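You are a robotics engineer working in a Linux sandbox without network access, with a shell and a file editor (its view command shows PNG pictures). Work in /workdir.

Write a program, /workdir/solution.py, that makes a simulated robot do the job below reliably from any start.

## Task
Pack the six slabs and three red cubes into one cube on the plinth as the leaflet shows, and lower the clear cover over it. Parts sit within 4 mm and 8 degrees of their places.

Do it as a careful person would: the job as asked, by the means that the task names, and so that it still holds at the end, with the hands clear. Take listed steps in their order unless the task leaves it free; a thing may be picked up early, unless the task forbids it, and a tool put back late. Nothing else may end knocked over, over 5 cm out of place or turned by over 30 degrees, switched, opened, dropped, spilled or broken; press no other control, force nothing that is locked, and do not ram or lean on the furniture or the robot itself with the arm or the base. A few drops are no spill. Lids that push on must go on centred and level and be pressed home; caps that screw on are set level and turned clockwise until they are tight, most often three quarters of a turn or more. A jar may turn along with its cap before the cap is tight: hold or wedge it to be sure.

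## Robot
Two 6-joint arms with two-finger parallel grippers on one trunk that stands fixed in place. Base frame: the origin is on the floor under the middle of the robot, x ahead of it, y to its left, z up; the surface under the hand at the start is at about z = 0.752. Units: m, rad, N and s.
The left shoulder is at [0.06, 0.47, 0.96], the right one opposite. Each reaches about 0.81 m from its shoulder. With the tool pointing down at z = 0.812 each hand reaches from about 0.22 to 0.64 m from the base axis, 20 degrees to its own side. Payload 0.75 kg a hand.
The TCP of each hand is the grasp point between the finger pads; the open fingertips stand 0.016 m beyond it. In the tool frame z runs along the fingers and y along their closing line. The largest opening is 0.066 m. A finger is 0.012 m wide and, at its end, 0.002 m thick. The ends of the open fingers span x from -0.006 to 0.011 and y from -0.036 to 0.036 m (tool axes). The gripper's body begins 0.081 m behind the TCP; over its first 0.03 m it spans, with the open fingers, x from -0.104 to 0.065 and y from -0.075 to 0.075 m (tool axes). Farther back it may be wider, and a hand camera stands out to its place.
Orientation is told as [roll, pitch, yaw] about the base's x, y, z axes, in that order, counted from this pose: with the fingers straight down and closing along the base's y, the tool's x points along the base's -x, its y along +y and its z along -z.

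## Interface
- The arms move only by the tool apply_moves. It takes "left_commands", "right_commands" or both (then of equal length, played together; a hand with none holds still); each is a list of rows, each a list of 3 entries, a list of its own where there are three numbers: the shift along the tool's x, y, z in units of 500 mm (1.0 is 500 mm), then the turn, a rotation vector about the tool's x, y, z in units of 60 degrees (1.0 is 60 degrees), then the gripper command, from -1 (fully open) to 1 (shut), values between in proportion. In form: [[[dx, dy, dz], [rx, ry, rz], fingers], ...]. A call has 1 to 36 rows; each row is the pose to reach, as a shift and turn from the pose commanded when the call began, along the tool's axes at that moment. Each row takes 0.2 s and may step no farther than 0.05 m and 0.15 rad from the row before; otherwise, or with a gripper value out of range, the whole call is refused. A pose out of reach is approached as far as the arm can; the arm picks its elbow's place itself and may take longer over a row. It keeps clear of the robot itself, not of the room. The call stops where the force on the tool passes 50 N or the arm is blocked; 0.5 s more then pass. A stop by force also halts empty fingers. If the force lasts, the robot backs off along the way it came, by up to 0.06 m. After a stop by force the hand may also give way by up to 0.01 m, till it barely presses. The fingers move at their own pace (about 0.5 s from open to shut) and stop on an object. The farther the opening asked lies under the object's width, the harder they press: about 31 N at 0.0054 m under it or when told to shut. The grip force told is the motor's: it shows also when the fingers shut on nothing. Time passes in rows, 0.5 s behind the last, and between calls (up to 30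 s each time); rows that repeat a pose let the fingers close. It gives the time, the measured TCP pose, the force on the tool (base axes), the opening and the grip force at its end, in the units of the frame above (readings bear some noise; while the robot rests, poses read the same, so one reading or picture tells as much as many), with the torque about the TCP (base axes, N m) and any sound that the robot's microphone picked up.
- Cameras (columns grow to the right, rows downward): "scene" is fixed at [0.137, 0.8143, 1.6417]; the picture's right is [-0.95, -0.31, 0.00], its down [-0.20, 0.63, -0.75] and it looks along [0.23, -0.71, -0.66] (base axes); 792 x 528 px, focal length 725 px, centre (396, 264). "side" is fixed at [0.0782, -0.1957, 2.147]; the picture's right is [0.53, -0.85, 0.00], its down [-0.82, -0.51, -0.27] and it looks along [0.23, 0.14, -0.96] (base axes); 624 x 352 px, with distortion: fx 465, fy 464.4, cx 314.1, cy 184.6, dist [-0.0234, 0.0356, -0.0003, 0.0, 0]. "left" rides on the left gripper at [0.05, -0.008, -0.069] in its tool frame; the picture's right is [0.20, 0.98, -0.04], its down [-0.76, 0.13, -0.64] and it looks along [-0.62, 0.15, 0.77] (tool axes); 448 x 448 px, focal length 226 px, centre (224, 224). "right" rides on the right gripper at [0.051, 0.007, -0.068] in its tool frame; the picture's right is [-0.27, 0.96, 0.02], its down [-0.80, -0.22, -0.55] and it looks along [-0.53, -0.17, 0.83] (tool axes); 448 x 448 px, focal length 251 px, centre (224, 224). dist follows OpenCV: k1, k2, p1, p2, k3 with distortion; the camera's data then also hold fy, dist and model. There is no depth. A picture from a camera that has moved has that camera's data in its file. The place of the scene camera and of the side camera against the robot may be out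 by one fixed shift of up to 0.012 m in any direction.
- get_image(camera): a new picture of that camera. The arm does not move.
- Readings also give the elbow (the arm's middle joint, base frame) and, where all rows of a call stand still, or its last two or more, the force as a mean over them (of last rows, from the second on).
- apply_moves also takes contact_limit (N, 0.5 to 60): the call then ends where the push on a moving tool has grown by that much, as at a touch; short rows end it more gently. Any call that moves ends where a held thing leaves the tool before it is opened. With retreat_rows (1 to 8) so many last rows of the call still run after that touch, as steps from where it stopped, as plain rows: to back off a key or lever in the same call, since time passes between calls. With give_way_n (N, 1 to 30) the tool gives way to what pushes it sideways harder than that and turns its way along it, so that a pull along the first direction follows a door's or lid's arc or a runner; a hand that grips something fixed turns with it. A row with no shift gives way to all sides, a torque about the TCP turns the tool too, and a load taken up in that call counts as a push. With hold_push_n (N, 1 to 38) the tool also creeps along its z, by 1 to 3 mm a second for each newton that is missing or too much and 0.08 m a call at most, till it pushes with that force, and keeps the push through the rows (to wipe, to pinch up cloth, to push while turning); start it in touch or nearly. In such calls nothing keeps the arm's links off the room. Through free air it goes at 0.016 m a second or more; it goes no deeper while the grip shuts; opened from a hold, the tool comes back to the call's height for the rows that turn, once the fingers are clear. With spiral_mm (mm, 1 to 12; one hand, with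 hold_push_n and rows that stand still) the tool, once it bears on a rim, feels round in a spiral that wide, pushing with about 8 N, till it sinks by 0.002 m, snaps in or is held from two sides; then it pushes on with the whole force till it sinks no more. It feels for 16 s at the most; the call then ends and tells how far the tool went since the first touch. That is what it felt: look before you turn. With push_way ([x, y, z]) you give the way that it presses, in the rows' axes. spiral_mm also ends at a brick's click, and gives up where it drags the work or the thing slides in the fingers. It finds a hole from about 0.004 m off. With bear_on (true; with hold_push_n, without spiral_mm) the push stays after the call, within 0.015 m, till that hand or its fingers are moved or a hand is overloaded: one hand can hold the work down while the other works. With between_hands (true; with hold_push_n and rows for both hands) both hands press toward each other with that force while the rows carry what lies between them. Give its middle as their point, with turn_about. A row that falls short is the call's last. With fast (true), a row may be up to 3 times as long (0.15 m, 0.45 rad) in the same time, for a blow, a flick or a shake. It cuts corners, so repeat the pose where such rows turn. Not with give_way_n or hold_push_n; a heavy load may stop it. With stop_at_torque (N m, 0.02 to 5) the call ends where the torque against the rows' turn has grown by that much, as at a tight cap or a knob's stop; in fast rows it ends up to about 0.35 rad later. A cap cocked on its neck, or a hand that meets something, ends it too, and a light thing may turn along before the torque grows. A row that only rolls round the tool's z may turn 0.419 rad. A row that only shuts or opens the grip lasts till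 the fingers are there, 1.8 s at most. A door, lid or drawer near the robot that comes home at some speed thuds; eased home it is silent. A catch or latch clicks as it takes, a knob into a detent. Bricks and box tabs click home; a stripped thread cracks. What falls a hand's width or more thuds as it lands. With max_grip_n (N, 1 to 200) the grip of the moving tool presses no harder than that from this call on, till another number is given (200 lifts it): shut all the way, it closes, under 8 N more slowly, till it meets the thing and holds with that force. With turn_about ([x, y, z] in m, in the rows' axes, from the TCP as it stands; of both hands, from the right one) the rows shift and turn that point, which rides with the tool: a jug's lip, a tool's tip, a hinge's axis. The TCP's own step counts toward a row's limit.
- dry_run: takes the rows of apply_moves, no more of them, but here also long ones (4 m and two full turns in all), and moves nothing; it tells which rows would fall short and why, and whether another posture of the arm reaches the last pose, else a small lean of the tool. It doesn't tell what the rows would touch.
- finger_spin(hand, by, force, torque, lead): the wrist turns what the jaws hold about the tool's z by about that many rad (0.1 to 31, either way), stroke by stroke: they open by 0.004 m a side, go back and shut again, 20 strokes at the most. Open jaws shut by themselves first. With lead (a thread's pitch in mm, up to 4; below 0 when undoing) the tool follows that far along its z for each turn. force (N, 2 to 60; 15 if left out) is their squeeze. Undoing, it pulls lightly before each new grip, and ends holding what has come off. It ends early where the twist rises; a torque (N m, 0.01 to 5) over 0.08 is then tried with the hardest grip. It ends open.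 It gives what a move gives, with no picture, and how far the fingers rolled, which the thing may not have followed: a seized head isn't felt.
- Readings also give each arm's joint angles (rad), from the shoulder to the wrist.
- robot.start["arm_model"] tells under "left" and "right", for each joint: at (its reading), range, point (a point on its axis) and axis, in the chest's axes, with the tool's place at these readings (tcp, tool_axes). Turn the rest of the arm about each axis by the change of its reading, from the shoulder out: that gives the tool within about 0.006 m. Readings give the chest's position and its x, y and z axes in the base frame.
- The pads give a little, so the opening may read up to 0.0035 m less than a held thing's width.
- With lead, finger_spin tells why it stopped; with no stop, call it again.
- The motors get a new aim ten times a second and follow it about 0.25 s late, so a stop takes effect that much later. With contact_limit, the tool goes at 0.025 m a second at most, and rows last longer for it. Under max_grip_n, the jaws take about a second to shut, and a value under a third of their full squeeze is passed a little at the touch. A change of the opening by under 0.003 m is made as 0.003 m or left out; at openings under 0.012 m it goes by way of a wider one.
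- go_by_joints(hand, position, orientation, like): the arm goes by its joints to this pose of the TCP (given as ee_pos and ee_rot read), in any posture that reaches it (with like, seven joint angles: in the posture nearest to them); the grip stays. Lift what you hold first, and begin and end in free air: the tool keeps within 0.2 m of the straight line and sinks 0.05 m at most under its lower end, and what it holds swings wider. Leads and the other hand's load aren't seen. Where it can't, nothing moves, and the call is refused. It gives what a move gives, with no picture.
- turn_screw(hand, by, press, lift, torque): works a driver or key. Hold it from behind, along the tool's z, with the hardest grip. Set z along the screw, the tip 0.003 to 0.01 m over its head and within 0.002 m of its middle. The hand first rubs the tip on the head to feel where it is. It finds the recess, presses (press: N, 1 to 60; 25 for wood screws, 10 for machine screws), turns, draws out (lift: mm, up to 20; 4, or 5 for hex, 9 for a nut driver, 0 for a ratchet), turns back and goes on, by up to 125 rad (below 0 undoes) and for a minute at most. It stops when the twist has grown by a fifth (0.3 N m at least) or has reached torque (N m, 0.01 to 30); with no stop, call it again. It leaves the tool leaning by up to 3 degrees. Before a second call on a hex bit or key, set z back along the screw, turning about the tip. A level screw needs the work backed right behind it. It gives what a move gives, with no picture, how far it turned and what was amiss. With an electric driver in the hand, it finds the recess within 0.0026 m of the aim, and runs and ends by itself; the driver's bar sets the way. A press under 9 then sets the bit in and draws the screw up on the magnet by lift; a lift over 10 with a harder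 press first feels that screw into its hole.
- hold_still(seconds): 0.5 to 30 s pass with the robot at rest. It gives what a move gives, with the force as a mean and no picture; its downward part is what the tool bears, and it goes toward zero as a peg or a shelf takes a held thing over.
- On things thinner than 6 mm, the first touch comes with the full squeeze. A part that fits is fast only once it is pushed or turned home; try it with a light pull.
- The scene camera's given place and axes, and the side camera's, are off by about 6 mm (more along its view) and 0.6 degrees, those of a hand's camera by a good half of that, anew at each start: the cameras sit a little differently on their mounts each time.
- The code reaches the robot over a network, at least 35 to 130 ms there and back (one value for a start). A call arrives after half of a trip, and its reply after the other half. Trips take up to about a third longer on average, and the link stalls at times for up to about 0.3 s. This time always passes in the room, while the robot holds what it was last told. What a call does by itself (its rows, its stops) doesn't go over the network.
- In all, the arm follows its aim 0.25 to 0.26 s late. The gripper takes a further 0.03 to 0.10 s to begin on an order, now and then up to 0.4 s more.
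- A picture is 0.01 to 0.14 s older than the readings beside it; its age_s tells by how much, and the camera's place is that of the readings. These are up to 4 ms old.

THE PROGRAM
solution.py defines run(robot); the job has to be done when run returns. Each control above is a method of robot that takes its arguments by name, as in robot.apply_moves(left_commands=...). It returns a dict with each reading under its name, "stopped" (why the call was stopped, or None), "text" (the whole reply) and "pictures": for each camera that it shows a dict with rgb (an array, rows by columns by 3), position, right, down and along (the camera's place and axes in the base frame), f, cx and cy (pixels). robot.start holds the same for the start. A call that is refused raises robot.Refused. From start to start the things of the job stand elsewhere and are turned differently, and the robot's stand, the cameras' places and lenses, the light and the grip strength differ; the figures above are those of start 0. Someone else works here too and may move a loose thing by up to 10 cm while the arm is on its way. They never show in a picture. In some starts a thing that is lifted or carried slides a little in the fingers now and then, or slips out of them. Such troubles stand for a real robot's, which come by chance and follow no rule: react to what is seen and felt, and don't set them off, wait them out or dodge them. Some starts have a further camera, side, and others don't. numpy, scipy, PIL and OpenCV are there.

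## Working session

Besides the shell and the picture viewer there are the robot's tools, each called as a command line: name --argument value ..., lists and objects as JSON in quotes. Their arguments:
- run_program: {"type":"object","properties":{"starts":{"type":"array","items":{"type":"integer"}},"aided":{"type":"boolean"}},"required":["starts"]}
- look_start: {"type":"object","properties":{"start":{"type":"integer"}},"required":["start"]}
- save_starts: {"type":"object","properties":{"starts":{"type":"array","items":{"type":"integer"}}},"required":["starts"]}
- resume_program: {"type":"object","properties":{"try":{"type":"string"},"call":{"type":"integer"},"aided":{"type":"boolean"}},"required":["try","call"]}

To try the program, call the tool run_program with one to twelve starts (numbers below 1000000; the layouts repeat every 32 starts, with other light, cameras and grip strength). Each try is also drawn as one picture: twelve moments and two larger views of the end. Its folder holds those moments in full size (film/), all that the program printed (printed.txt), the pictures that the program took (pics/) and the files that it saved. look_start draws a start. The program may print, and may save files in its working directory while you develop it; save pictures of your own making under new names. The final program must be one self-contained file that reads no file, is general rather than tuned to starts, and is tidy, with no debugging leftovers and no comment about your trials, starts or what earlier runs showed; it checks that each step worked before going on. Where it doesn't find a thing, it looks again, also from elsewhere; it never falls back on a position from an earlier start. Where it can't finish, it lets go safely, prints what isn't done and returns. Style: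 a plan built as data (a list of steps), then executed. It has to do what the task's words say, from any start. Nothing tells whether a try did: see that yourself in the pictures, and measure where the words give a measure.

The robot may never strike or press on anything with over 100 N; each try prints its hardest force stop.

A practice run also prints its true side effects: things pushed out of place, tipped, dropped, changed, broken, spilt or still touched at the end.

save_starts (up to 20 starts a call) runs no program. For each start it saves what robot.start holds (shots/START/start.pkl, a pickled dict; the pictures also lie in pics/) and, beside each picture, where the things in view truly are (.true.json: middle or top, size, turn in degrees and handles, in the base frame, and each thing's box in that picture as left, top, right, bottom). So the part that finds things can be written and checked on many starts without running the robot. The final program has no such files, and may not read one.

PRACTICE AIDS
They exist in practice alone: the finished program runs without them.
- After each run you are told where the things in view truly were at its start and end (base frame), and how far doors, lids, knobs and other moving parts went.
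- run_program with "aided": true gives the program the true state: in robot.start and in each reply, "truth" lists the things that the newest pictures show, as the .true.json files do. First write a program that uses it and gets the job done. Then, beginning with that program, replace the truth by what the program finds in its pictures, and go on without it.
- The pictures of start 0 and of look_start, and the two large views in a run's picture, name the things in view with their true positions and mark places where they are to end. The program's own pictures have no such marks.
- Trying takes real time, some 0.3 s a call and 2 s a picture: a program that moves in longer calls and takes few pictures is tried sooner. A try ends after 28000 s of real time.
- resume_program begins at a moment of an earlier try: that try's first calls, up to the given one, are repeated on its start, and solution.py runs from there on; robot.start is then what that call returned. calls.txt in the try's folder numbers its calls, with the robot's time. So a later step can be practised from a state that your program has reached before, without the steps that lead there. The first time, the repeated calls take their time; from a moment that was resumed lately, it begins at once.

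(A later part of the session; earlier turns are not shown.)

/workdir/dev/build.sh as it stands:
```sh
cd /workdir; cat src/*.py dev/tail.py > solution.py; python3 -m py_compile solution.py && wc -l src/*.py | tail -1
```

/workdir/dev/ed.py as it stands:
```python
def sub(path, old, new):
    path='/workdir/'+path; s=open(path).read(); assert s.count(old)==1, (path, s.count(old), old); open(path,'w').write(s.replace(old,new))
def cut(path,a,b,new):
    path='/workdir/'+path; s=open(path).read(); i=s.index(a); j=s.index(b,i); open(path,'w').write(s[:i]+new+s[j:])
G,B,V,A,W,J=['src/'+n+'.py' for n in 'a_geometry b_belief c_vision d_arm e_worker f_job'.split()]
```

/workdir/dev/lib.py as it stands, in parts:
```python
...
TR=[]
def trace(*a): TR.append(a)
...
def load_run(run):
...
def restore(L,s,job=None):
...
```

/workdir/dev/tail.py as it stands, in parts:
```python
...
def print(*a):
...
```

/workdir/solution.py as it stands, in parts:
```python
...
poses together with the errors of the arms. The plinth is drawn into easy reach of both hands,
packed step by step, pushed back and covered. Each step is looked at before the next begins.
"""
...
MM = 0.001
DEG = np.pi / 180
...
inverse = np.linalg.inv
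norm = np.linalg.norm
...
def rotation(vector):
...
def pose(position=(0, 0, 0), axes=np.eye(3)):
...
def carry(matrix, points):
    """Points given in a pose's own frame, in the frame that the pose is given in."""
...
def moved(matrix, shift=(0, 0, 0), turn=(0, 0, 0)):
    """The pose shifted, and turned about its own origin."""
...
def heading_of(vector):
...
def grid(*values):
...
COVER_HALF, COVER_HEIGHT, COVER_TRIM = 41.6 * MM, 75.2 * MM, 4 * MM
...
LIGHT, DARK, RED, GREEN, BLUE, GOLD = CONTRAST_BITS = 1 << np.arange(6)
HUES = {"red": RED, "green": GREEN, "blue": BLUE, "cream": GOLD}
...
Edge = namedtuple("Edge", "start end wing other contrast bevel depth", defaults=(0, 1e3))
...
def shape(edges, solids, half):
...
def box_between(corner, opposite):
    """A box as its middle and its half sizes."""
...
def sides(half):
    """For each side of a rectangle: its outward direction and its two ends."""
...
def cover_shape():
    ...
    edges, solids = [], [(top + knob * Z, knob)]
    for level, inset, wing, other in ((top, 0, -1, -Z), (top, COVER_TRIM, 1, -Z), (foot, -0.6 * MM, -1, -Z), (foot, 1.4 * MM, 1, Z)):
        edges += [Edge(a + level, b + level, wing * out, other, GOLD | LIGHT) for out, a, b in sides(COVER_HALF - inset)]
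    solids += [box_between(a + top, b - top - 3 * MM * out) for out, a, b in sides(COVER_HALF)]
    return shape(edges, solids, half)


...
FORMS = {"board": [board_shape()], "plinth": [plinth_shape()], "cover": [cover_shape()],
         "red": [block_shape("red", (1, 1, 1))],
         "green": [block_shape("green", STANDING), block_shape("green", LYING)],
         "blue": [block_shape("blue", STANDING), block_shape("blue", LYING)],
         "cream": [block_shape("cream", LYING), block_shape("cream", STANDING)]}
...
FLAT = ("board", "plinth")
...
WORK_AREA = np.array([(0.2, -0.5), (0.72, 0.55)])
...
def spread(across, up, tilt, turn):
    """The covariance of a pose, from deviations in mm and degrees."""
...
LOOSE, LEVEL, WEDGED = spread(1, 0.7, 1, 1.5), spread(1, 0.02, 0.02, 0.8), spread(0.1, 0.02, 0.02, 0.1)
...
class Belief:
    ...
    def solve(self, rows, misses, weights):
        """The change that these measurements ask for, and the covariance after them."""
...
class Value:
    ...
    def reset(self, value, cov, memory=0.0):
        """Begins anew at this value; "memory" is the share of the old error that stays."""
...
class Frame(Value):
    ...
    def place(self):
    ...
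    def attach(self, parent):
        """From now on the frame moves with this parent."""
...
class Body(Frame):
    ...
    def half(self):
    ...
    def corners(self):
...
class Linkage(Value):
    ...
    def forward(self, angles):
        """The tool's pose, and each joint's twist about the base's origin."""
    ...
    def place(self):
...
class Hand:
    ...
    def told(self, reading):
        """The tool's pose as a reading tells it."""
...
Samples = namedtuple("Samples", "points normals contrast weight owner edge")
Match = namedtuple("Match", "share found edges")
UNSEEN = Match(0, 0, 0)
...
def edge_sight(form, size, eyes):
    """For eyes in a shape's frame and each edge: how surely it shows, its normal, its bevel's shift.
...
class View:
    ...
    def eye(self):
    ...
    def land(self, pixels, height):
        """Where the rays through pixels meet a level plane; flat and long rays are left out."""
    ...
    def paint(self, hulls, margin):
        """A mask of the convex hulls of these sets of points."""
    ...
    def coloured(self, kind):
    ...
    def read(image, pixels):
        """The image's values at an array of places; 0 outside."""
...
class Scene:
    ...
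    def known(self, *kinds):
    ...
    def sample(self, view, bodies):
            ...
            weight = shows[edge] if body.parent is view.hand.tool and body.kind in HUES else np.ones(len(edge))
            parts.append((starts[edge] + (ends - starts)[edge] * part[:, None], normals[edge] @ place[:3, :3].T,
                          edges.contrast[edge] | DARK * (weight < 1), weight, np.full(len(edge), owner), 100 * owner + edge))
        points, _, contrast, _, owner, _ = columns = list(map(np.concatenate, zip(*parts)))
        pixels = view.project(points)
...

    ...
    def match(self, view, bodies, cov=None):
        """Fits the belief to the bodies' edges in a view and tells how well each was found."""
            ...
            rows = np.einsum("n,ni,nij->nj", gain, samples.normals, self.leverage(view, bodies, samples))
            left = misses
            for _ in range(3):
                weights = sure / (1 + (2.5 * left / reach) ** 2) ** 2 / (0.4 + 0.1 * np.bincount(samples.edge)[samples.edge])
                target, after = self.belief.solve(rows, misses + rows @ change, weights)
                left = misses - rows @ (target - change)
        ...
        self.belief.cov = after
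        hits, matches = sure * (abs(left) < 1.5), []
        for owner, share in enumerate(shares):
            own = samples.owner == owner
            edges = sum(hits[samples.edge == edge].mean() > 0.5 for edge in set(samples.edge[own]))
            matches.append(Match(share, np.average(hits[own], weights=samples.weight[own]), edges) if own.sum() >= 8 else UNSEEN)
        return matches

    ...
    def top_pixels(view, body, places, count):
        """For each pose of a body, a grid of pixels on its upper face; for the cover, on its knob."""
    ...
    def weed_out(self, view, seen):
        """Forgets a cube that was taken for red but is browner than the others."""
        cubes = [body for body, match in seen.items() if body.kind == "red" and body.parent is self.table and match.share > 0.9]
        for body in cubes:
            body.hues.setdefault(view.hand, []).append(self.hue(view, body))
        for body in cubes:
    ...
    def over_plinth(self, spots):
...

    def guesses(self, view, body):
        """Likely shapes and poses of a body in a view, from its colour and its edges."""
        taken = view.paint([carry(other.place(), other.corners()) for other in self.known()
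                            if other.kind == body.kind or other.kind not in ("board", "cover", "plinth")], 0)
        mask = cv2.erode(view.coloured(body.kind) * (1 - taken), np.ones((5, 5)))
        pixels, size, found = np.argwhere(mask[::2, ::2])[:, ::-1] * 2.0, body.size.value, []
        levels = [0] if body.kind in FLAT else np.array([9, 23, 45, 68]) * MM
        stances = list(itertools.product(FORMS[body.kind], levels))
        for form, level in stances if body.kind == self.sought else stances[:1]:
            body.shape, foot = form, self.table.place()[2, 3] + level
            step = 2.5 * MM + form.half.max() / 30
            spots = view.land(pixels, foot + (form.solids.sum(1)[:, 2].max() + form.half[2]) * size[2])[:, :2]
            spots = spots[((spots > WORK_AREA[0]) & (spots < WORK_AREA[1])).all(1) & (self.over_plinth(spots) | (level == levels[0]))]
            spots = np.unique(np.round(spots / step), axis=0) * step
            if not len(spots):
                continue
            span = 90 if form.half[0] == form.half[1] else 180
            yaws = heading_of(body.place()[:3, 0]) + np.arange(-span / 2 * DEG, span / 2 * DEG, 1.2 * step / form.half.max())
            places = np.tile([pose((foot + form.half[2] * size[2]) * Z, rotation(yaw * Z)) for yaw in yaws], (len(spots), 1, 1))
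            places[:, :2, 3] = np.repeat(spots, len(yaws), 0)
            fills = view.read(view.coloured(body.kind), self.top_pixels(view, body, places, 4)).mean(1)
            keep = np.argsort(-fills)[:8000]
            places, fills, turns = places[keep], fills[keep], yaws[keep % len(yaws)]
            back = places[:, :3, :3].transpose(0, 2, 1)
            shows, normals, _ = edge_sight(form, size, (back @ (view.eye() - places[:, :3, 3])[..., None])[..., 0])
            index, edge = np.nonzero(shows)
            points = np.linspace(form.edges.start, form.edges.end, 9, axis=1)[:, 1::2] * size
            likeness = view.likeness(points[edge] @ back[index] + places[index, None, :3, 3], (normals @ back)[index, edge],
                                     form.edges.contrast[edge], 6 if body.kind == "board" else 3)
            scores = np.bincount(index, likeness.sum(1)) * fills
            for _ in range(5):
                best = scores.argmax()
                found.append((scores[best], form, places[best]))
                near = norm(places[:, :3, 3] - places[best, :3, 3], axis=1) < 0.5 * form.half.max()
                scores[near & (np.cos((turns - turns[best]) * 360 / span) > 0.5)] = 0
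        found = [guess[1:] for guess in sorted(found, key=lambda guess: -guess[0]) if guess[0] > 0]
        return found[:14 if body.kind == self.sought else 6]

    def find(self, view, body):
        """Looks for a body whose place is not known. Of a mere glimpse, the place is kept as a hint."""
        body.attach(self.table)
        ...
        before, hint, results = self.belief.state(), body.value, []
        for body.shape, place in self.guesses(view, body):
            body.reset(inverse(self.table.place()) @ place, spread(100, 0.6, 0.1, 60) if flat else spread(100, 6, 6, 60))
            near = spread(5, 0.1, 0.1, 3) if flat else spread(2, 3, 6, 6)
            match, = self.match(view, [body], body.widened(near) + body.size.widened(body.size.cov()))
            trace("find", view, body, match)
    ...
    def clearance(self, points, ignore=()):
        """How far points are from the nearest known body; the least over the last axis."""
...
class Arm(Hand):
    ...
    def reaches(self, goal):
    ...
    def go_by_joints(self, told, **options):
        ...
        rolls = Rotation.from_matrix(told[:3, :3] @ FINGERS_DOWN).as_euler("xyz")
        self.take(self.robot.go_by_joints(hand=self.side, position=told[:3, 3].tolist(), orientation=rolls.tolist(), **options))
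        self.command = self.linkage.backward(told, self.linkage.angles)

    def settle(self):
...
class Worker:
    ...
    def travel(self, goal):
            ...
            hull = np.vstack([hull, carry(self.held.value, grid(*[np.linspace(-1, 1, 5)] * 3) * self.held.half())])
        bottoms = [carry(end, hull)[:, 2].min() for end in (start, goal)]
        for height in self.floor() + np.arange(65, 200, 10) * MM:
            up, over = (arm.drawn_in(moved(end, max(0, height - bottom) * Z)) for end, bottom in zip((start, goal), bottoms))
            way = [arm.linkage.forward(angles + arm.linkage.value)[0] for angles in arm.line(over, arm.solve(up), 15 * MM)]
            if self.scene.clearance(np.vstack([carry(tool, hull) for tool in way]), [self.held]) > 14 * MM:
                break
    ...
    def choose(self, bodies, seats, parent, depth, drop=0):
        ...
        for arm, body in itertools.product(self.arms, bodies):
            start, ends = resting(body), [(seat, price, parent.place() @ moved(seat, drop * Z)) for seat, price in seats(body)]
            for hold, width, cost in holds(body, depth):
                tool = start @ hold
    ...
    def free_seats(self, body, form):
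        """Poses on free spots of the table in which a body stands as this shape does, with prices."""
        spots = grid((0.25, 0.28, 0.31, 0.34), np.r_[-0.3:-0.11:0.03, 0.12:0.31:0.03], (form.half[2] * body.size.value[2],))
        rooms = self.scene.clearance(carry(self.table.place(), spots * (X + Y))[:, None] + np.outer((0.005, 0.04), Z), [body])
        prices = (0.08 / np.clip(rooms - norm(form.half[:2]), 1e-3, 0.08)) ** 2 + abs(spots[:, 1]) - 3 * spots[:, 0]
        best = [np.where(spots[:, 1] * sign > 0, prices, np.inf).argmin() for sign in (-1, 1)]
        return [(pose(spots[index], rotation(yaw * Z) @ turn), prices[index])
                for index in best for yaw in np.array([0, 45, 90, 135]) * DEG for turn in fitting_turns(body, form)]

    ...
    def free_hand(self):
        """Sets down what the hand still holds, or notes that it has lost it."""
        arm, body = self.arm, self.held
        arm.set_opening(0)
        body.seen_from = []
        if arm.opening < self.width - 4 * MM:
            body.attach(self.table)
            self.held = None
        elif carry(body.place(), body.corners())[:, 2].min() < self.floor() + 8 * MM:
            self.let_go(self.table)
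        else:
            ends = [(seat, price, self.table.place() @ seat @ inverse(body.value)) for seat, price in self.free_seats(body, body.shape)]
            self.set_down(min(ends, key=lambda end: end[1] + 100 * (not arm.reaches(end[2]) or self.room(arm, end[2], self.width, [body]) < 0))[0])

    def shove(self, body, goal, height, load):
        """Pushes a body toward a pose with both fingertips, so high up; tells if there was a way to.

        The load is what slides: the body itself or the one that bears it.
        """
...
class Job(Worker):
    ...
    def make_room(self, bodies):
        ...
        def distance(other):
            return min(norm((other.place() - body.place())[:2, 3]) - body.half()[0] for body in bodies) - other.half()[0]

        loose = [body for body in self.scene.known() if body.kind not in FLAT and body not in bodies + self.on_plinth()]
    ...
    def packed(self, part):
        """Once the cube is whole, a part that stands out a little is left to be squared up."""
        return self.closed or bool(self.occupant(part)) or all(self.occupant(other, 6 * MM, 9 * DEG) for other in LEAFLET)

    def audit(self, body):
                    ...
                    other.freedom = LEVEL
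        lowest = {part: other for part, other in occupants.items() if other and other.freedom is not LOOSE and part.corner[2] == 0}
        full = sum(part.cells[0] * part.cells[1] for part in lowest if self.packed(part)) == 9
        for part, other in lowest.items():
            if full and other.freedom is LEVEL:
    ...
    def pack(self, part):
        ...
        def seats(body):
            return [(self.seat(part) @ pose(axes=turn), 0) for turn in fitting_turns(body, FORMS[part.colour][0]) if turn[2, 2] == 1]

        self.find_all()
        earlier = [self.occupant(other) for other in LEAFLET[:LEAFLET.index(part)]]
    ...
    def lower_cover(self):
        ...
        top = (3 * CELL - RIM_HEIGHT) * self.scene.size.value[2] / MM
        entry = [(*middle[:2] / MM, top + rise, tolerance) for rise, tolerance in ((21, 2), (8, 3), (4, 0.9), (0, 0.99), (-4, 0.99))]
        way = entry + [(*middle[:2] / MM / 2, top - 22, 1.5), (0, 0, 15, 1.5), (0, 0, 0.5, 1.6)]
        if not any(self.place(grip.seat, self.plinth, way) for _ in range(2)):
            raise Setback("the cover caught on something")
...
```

```bash
cd /workdir && python3 - <<'E'
import sys; sys.path.insert(0,'dev')
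from ed import *
cut(G,'    for level, inset, wing, other in ((top, 0','    solids += [box_between(a + top','''    for level, inset, wing, other in ((top, 0, -1, -Z), (top, COVER_TRIM, 1, -Z),
                                      (foot, -0.6 * MM, -1, -Z), (foot, 1.4 * MM, 1, Z)):
        for out, a, b in sides(COVER_HALF - inset):
            edges.append(Edge(a + level, b + level, wing * out, other, GOLD | LIGHT))
''')
sub(G,'''packed step by step, pushed back and covered. Each step is looked at before the next begins.''','''packed step by step, covered and pushed back. Each step is looked at before the next begins.''')
sub(V,'''            parts.append((starts[edge] + (ends - starts)[edge] * part[:, None], normals[edge] @ place[:3, :3].T,
                          edges.contrast[edge] | DARK * (weight < 1), weight, np.full(len(edge), owner), 100 * owner + edge))
''','''            parts.append(Samples(starts[edge] + (ends - starts)[edge] * part[:, None],
                                 normals[edge] @ place[:3, :3].T, edges.contrast[edge] | DARK * (weight < 1),
                                 weight, np.full(len(edge), owner), 100 * owner + edge))
''')
sub(V,'''            left = misses
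            for _ in range(3):
                weights = sure / (1 + (2.5 * left / reach) ** 2) ** 2 / (0.4 + 0.1 * np.bincount(samples.edge)[samples.edge])
''','''            left, variances = misses, 0.4 + 0.1 * np.bincount(samples.edge)[samples.edge]
            for _ in range(3):
                weights = sure / (1 + (2.5 * left / reach) ** 2) ** 2 / variances
''')
sub(V,'''        hits, matches = sure * (abs(left) < 1.5), []
        for owner, share in enumerate(shares):
            own = samples.owner == owner
            edges = sum(hits[samples.edge == edge].mean() > 0.5 for edge in set(samples.edge[own]))
            matches.append(Match(share, np.average(hits[own], weights=samples.weight[own]), edges) if own.sum() >= 8 else UNSEEN)
''','''        hits, matches = sure * (abs(left) < 1.5), [UNSEEN] * len(bodies)
        for owner, share in enumerate(shares):
            own = samples.owner == owner
            if own.sum() >= 8:
                edges = sum(hits[samples.edge == edge].mean() > 0.5 for edge in set(samples.edge[own]))
                matches[owner] = Match(share, np.average(hits[own], weights=samples.weight[own]), edges)
''')
sub(V,'''        cubes = [body for body, match in seen.items() if body.kind == "red" and body.parent is self.table and match.share > 0.9]
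''','''        cubes = [body for body, match in seen.items()
                 if body.kind == "red" and body.parent is self.table and match.share > 0.9]
''')
cut(V,'    def guesses(self','    def find(self','''    def guesses(self, view, body):
        """Likely shapes and poses of a body in a view, from its colour and its edges.

        A body that is sought may lie on another face, or higher up on the plinth.
        """
        taken = view.paint([carry(other.place(), other.corners()) for other in self.known()
                            if other.kind == body.kind or other.kind in HUES], 0)
        mask = cv2.erode(view.coloured(body.kind) * (1 - taken), np.ones((5, 5)))
        pixels, size, found = np.argwhere(mask[::2, ::2])[:, ::-1] * 2.0, body.size.value, []
        levels = [0] if body.kind in FLAT else np.array([9, 23, 45, 68]) * MM
        stances = list(itertools.product(FORMS[body.kind], levels))
        for body.shape, level in stances if body.kind == self.sought else stances[:1]:
            middle = self.table.place()[2, 3] + level + body.half()[2]
            spots = view.land(pixels, middle + body.shape.solids.sum(1)[:, 2].max() * size[2])[:, :2]
            within = ((spots > WORK_AREA[0]) & (spots < WORK_AREA[1])).all(1)
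            spots = spots[within & (self.over_plinth(spots) | (level == levels[0]))]
            if len(spots):
                found += self.best_poses(view, body, spots, middle)
        found = [guess[1:] for guess in sorted(found, key=lambda guess: -guess[0]) if guess[0] > 0]
        return found[:14 if body.kind == self.sought else 6]

    def best_poses(self, view, body, spots, height):
        """The few level poses near these spots that suit a view best: score, shape and pose."""
        form, size = body.shape, body.size.value
        step, span = 2.5 * MM + form.half.max() / 30, (90 if form.half[0] == form.half[1] else 180) * DEG
        spots = np.unique(np.round(spots / step), axis=0) * step
        yaws = heading_of(body.place()[:3, 0]) + np.arange(-span / 2, span / 2, 1.2 * step / form.half.max())
        places = np.tile([pose(height * Z, rotation(yaw * Z)) for yaw in yaws], (len(spots), 1, 1))
        places[:, :2, 3] = np.repeat(spots, len(yaws), 0)
        fills = view.read(view.coloured(body.kind), self.top_pixels(view, body, places, 4)).mean(1)
        keep = np.argsort(-fills)[:8000]
        places, fills, turns = places[keep], fills[keep], yaws[keep % len(yaws)]
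        middles, back = places[:, :3, 3], places[:, :3, :3].transpose(0, 2, 1)
        shows, normals, _ = edge_sight(form, size, (back @ (view.eye() - middles)[..., None])[..., 0])
        index, edge = np.nonzero(shows)
        points = np.linspace(form.edges.start, form.edges.end, 9, axis=1)[:, 1::2] * size
        likeness = view.likeness(points[edge] @ back[index] + middles[index, None], (normals @ back)[index, edge],
                                 form.edges.contrast[edge], 6 if body.kind == "board" else 3)
        scores = np.bincount(index, likeness.sum(1)) * fills
        for _ in range(5):
            best = scores.argmax()
            yield scores[best], form, places[best]
            near = norm(middles - middles[best], axis=1) < 0.5 * form.half.max()
            scores[near & (np.cos((turns - turns[best]) * 2 * np.pi / span) > 0.5)] = 0

''')
sub(V,'''        for body.shape, place in self.guesses(view, body):
            body.reset(inverse(self.table.place()) @ place, spread(100, 0.6, 0.1, 60) if flat else spread(100, 6, 6, 60))
            near = spread(5, 0.1, 0.1, 3) if flat else spread(2, 3, 6, 6)
''','''        anywhere = spread(100, 0.6, 0.1, 60) if flat else spread(100, 6, 6, 60)
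        near = spread(5, 0.1, 0.1, 3) if flat else spread(2, 3, 6, 6)
        for body.shape, place in self.guesses(view, body):
            body.reset(inverse(self.table.place()) @ place, anywhere)
''')
sub(A,'''        self.take(self.robot.go_by_joints(hand=self.side, position=told[:3, 3].tolist(), orientation=rolls.tolist(), **options))
''','''        self.take(self.robot.go_by_joints(hand=self.side, position=told[:3, 3].tolist(),
                                          orientation=rolls.tolist(), **options))
''')
sub(W,'''        bottoms = [carry(end, hull)[:, 2].min() for end in (start, goal)]
''','''        ends = [(end, carry(end, hull)[:, 2].min()) for end in (start, goal)]
''')
sub(W,'''for end, bottom in zip((start, goal), bottoms))
            way = [arm.linkage.forward(angles + arm.linkage.value)[0] for angles in arm.line(over, arm.solve(up), 15 * MM)]
''','''for end, bottom in ends)
            way = [arm.linkage.forward(angles + arm.linkage.value)[0]
                   for angles in arm.line(over, arm.solve(up), 15 * MM)]
''')
sub(W,'''            start, ends = resting(body), [(seat, price, parent.place() @ moved(seat, drop * Z)) for seat, price in seats(body)]
''','''            start = resting(body)
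            ends = [(seat, price, parent.place() @ moved(seat, drop * Z)) for seat, price in seats(body)]
''')
sub(W,'''        spots = grid((0.25, 0.28, 0.31, 0.34), np.r_[-0.3:-0.11:0.03, 0.12:0.31:0.03], (form.half[2] * body.size.value[2],))
        rooms = self.scene.clearance(carry(self.table.place(), spots * (X + Y))[:, None] + np.outer((0.005, 0.04), Z), [body])
''','''        spots = grid((0.25, 0.28, 0.31, 0.34), np.r_[-0.3:-0.11:0.03, 0.12:0.31:0.03], (0,))
        rooms = self.scene.clearance(carry(self.table.place(), spots)[:, None] + np.outer((0.005, 0.04), Z), [body])
''')
sub(W,'''        return [(pose(spots[index], rotation(yaw * Z) @ turn), prices[index])
''','''        return [(pose(spots[index] + form.half * body.size.value * Z, rotation(yaw * Z) @ turn), prices[index])
''')
cut(W,'''        """Sets down what the hand still holds''','    def shove','''        """Sets down what the hand still holds, or notes that it has lost it."""
        def price(option):
            tool = self.table.place() @ option[0] @ inverse(body.value)
            return option[1] + 100 * (not arm.reaches(tool) or self.room(arm, tool, self.width, [body]) < 0)

        arm, body = self.arm, self.held
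        arm.set_opening(0)
        body.seen_from = []
        if arm.opening < self.width - 4 * MM:
            body.attach(self.table)
            self.held = None
        elif carry(body.place(), body.corners())[:, 2].min() < self.floor() + 8 * MM:
            self.let_go(self.table)
        else:
            self.set_down(min(self.free_seats(body, body.shape), key=price)[0])

''')
sub(J,'''            return min(norm((other.place() - body.place())[:2, 3]) - body.half()[0] for body in bodies) - other.half()[0]
''','''            return min(norm((other.place() - body.place())[:2, 3]) - body.half()[0] - other.half()[0]
                       for body in bodies)
''')
sub(J,'''        return self.closed or bool(self.occupant(part)) or all(self.occupant(other, 6 * MM, 9 * DEG) for other in LEAFLET)
''','''        return (self.closed or bool(self.occupant(part))
                or all(self.occupant(other, 6 * MM, 9 * DEG) for other in LEAFLET))
''')
sub(J,'''        lowest = {part: other for part, other in occupants.items() if other and other.freedom is not LOOSE and part.corner[2] == 0}
''','''        lowest = {part: other for part, other in occupants.items()
                  if other and other.freedom is not LOOSE and part.corner[2] == 0}
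''')
sub(J,'''            return [(self.seat(part) @ pose(axes=turn), 0) for turn in fitting_turns(body, FORMS[part.colour][0]) if turn[2, 2] == 1]
''','''            return [(self.seat(part) @ pose(axes=turn), 0)
                    for turn in fitting_turns(body, FORMS[part.colour][0]) if turn[2, 2] == 1]
''')
sub(J,'''        entry = [(*middle[:2] / MM, top + rise, tolerance) for rise, tolerance in ((21, 2), (8, 3), (4, 0.9), (0, 0.99), (-4, 0.99))]
''','''        entry = [(*middle[:2] / MM, top + rise, tolerance)
                 for rise, tolerance in ((21, 2), (8, 3), (4, 0.9), (0, 0.99), (-4, 0.99))]
''')
E
awk 'length>120 && !/trace\(/{print FILENAME":"FNR": "$0}' src/*.py; cat > dev/final.sh <<'E'
cd /workdir; cat src/*.py | grep -v '^ *trace(' | python3 -c "
import sys,re
s=sys.stdin.read()
s=re.sub(r'\n+(# -{10,})',r'\n\n\n\1',s)
open('solution.py','w').write(s.rstrip()+'\n')"; python3 -m py_compile solution.py && wc -l solution.py; grep -n trace solution.py
E
bash dev/build.sh; cat dev/t_rep.py dev/t_push.py dev/lib.py; python3 -m pyflakes --version; python3 -m pycodestyle --version
```

```text
 1781 total
# replay: t_rep.py RUN a-b [chain] : re-track logged pictures with the present code
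from lib import *
def notes():
    o=[]
    for k,*a in TR:
        if k=='track': o.append(' '.join('%s%d/%d'%(b.kind[:2],m.share*10,m.found*10) for b,m in zip(a[1],a[2]) if m.share))
        elif k=='again' and (not a[3] or a[2].found>a[3]+.05): o.append('AGAIN %s %.2f/%.2f>%.2f/%d'%(a[1].kind,a[2].share,a[3],a[2].found,a[2].edges))
        elif k=='find' and a[2].found>.85 and a[2].share>.5: o.append('F:%s%d/%d/%d'%(a[1].kind[:3],a[2].share*10,a[2].found*100,a[2].edges))
        elif k=='plausible': o.append('P%.1f,%.2f,%.0f'%(a[1],a[2],a[3]*1e3))
    return ' | '.join(dict.fromkeys(o))
def replay(L,s,j=None):
    if j is None: j=restore(L,s)
    else:
        j.arm=[a for a in j.arms if a.side==s['arm']][0]; ang,j.arm.opening=s['arms'][j.arms.index(j.arm)]; j.arm.follow(camera_pose(s['pic'])@inverse(j.arm.bracket),ang)
    TR.clear(); j.view=View(picture(s),j.arm); j.seen=j.scene.track(j.view); return j
if __name__=='__main__':
    ims=[]; chain='chain' in sys.argv
    for a in sys.argv[1:]:
        if a=='chain': continue
        if '_' in a: L,S=load_run(a); j=None; continue
        a=a.split('-')
        for n in range(int(a[0]),int(a[-1])+1):
            t=time.time(); j=replay(L,S[n],j if chain else None); ims.append(draw(j.scene,j.view,str(n),1)[:330])
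            print(n,'%.1fs k%d'%(time.time()-t,len(j.scene.known())),notes()[:260],*((j.held.value[:3,3]*1e3,j.held.value[:2,2]/DEG) if j.held else ()))
    mont(ims,min(4,len(ims)),'/workdir/tmp/a.png')
from lib import *
L,S=load_run('012_start13'); j=restore(L,S[28]); rng=np.random.default_rng(1)
for b in j.scene.bodies:
    if b.kind not in('plinth','cover'): b.known=False
j.cover.parent=j.plinth
class Stop(Exception): pass
def use(a): raise Stop
j.use=use
for k,floor in ((.93,.742),(1.07,.742),(1.0,.752)):
  j.scene.size.value=np.ones(3)*k; j.table.value=pose(floor*Z); j.cover.value=j.cover_seat()
  for x in (.30,.31,.32,.33):
    row=''
    for yaw in range(0,90,6):
        j.plinth.value=pose((x,0,.012*k),rotation(yaw*DEG*Z))
        try:
            for i,h in enumerate((.012,.024,.038)): j.shove(j.cover,moved(j.cover.place(),.025*X),h,j.plinth)
            row+='.'
        except Stop: row+=str(i)
        TR.clear()
    print(k,floor,x,row)
import sys,glob,time,pickle,os
sys.path.insert(0,'/workdir'); sys.path.insert(0,'/workdir/exp')
TR=[]
def trace(*a): TR.append(a)
for _f in sorted(glob.glob('/workdir/'+os.environ.get('SRC','src')+'/*.py')): exec(compile(open(_f).read(),_f,'exec'))
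from mont import mont
np.set_printoptions(suppress=True,linewidth=220,precision=3)
COL=dict(red=(0,0,255),green=(0,255,0),blue=(255,128,0),cream=(255,0,255),board=(255,255,0),plinth=(0,255,255),cover=(255,255,255),fingers=(0,128,255))
def draw(scene,view,text='',z=2,bodies=None):
    im=cv2.resize(np.uint8(255*(view.colours[...,::-1]/255)**.75),None,fx=z,fy=z,interpolation=cv2.INTER_CUBIC)
    B=scene.known() if bodies is None else bodies
    if B:
        S,_=scene.sample(view,B)
        if len(S.points):
            m,su,_=view.measure(S,2.5)
            for u,o,ok in zip(view.project(S.points),S.owner,(su>.5)&(abs(m)<1.5)):
                cv2.circle(im,tuple(np.int32(((u+.5)*z-.5).round()).tolist()),1,(0,255,0) if ok else (255,0,255),-1)
    cv2.putText(im,text,(3,16),0,.55,(0,255,255),1)
    return im
class Dummy:
    Refused=RuntimeError
    def __init__(s,start): s.start=start
def load_run(run):
    L=pickle.load(open(f'/workdir/runs/{run}/log.pkl','rb')); return L,{s['n']:s for s in L['snaps']}
def restore(L,s,job=None):
    job=job or Job(Dummy(L['start'])); it=job.belief.items
    job.belief.restore(s['state'])
    for i,p in zip(it,s['parents']):
        if p is not None: i.parent=it[p]
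    for b,(k,f) in zip(job.scene.bodies,s['bodies']): b.known=k; b.shape=FORMS[b.kind][f]
    job.scene.sought=s.get('sought')
    for b,l in zip(job.scene.bodies,s.get('free',s.get('level',[]))): b.freedom=(LOOSE,LEVEL,WEDGED)[int(l)]
    for a,(ang,o) in zip(job.arms,s['arms']): a.linkage.angles=ang; a.opening=o
    job.arm=[a for a in job.arms if a.side==s['arm']][0]
    job.held=next((b for b in job.scene.bodies if b.parent is job.arm.tool),None)
    return job
def picture(s): return dict(s['pic'],rgb=cv2.imdecode(s['png'],1))
python3.13: No module named pyflakes
python3.13: No module named pycodestyle
```

```bash
cd /workdir/dev && export OPENBLAS_NUM_THREADS=1 && (SRC=src_014 python3 t_rep.py 014_start32 1-3 014_start37 34-37 > ../tmp/r1.txt & python3 t_rep.py 014_start32 1-3 014_start37 34-37 > ../tmp/r2.txt; wait); cut -c1-200 ../tmp/r1.txt; cut -c1-200 ../tmp/r2.txt; cat > t_ret.py <<'E'
from lib import *
class Stop(Exception): pass
def use(a): raise Stop
for run,ns in (('014_start43',(201,207,211)),('014_start41',(203,208,212,216)),('014_start44',(233,239,243)),('014_start45',(211,215,219,223))):
    L,S=load_run(run); o=restore(L,S[14]).plinth.place()
    for n in ns:
        j=restore(L,S[n]); j.origin=o; j.use=use; j.search=lambda k:1; TR.clear(); t=time.time()
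        try: j.return_plinth()
        except Stop: print(run,n,*TR[-1],'%.1fs'%(time.time()-t))
        except Setback as e: print(run,n,e)
E
python3 t_ret.py
```

```text
1 3.7s k7 F:blu10/94/6 | P1.0,0.19,9 | F:blu10/99/7 | P1.0,0.13,9 | F:blu10/94/7 | P1.0,0.19,8 | P1.0,0.19,10 | F:blu10/91/7 | P1.0,0.18,7 | F:gre10/99/7 | P1.0,0.15,8 | P1.0,0.15,7 | F:pli10/95/8 | P
2 1.9s k9 bl4/9 gr10/9 pl5/9 re10/9 bo6/7 | F:gre10/99/8 | P1.0,0.33,12 | F:cre6/89/4 | F:red10/95/6 | P1.0,0.14,13
3 0.9s k9 bl10/9 bl10/9 re6/9 re4/8 bo2/9
34 0.4s k13 co6/9 cr10/9 cr10/0 bo4/9 | co6/9 cr10/9 bo4/9 | AGAIN cream 1.00/0.00>0.00/0
35 0.2s k13 bl3/9 gr6/9 gr10/9 co4/9 cr3/9 cr10/9 re8/9 bo3/8 bo4/9
36 0.2s k13 bl8/9 bl7/9 gr5/9 gr10/9 pl1/7 co3/9 cr5/9 cr10/9 re10/9 re8/9 re5/9 bo5/8 bo4/9
37 0.2s k13 bl6/9 gr10/9 pl0/6 co1/9 cr4/9 cr10/9 re10/9 re8/9 re6/9 bo5/8 bo2/8
1 3.8s k7 F:blu10/94/6 | P1.0,0.19,9 | F:blu10/99/7 | P1.0,0.13,9 | F:blu10/94/7 | P1.0,0.19,8 | P1.0,0.19,10 | F:blu10/91/7 | P1.0,0.18,7 | F:gre10/99/7 | P1.0,0.15,8 | P1.0,0.15,7 | F:pli10/95/8 | P
2 1.9s k9 bl4/9 gr10/9 pl5/9 re10/9 bo6/7 | F:gre10/99/8 | P1.0,0.33,12 | F:cre6/89/4 | F:red10/95/6 | P1.0,0.14,13
3 1.0s k9 bl10/9 bl10/9 re6/9 re4/8 bo2/9
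34 0.4s k13 co6/9 cr10/9 cr10/0 bo4/9 | co6/9 cr10/9 bo4/9 | AGAIN cream 1.00/0.00>0.00/0
35 0.2s k13 bl3/9 gr6/9 gr10/9 co4/9 cr3/9 cr10/9 re8/9 bo3/8 bo4/9
36 0.2s k13 bl8/9 bl7/9 gr5/9 gr10/9 pl1/7 co3/9 cr5/9 cr10/9 re10/9 re8/9 re5/9 bo5/8 bo4/9
37 0.2s k13 bl6/9 gr10/9 pl0/6 co1/9 cr4/9 cr10/9 re10/9 re8/9 re6/9 bo5/8 bo2/8
014_start43 201 shove right cover [36. 48.  0.] -0.6394861104278173 0.012 [ 17.746  18.84  -96.593] 0.1s
014_start43 207 shove right cover [58.024 15.27   0.   ] -1.176793018272046 0.012 [ 49.992   0.921 -86.603] 0.2s
014_start43 211 shove left cover [24.254  6.063  0.   ] -4.999980569134633 0.012 [ 30.591 -15.295 -93.969] 0.6s
014_start41 203 shove right cover [ 57.886 -15.787   0.   ] 0.20062951284088815 0.012 [ 31.973 -27.637 -90.631] 0.3s
014_start41 208 shove right cover [ 57.691 -16.483   0.   ] -2.8365765486958847 0.012 [ 34.141   2.05  -93.969] 0.2s
014_start41 212 shove right cover [ 20.801 -13.868   0.   ] 4.999921648966184 0.012 [ 34.169   1.492 -93.969] 0.3s
014_start41 216 shove left cover [ 14.142 -14.142   0.   ] 4.999710091357559 0.024 [ 26.2   -33.161 -90.631] 0.1s
014_start44 233 shove right cover [ 19.206 -16.005   0.   ] 4.999998877229988 0.012 [ 42.249  -1.021 -90.631] 0.3s
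014_start44 239 shove right cover [ 15. -20.   0.] 4.9997824888993225 0.012 [ 33.748  -5.554 -93.969] 0.3s
014_start44 243 shove left cover [ 11.18  -22.361   0.   ] 4.99993692753943 0.012 [ -7.619 -33.343 -93.969] 0.2s
014_start45 211 shove left cover [  4.851 -19.403   0.   ] 0.8371225266024658 0.024 [  3.555 -25.637 -96.593] 0.2s
014_start45 215 shove right cover [59.659 -6.392  0.   ] 0.46278827301428055 0.012 [ 25.658   3.399 -96.593] 0.2s
014_start45 219 shove right cover [59.336 -8.9    0.   ] 0.3464497586093373 0.012 [ 41.848   5.897 -90.631] 0.2s
014_start45 223 shove right cover [ 56.921 -18.974   0.   ] 4.999790783778056 0.012 [ 34.171   1.466 -93.969] 0.2s
```

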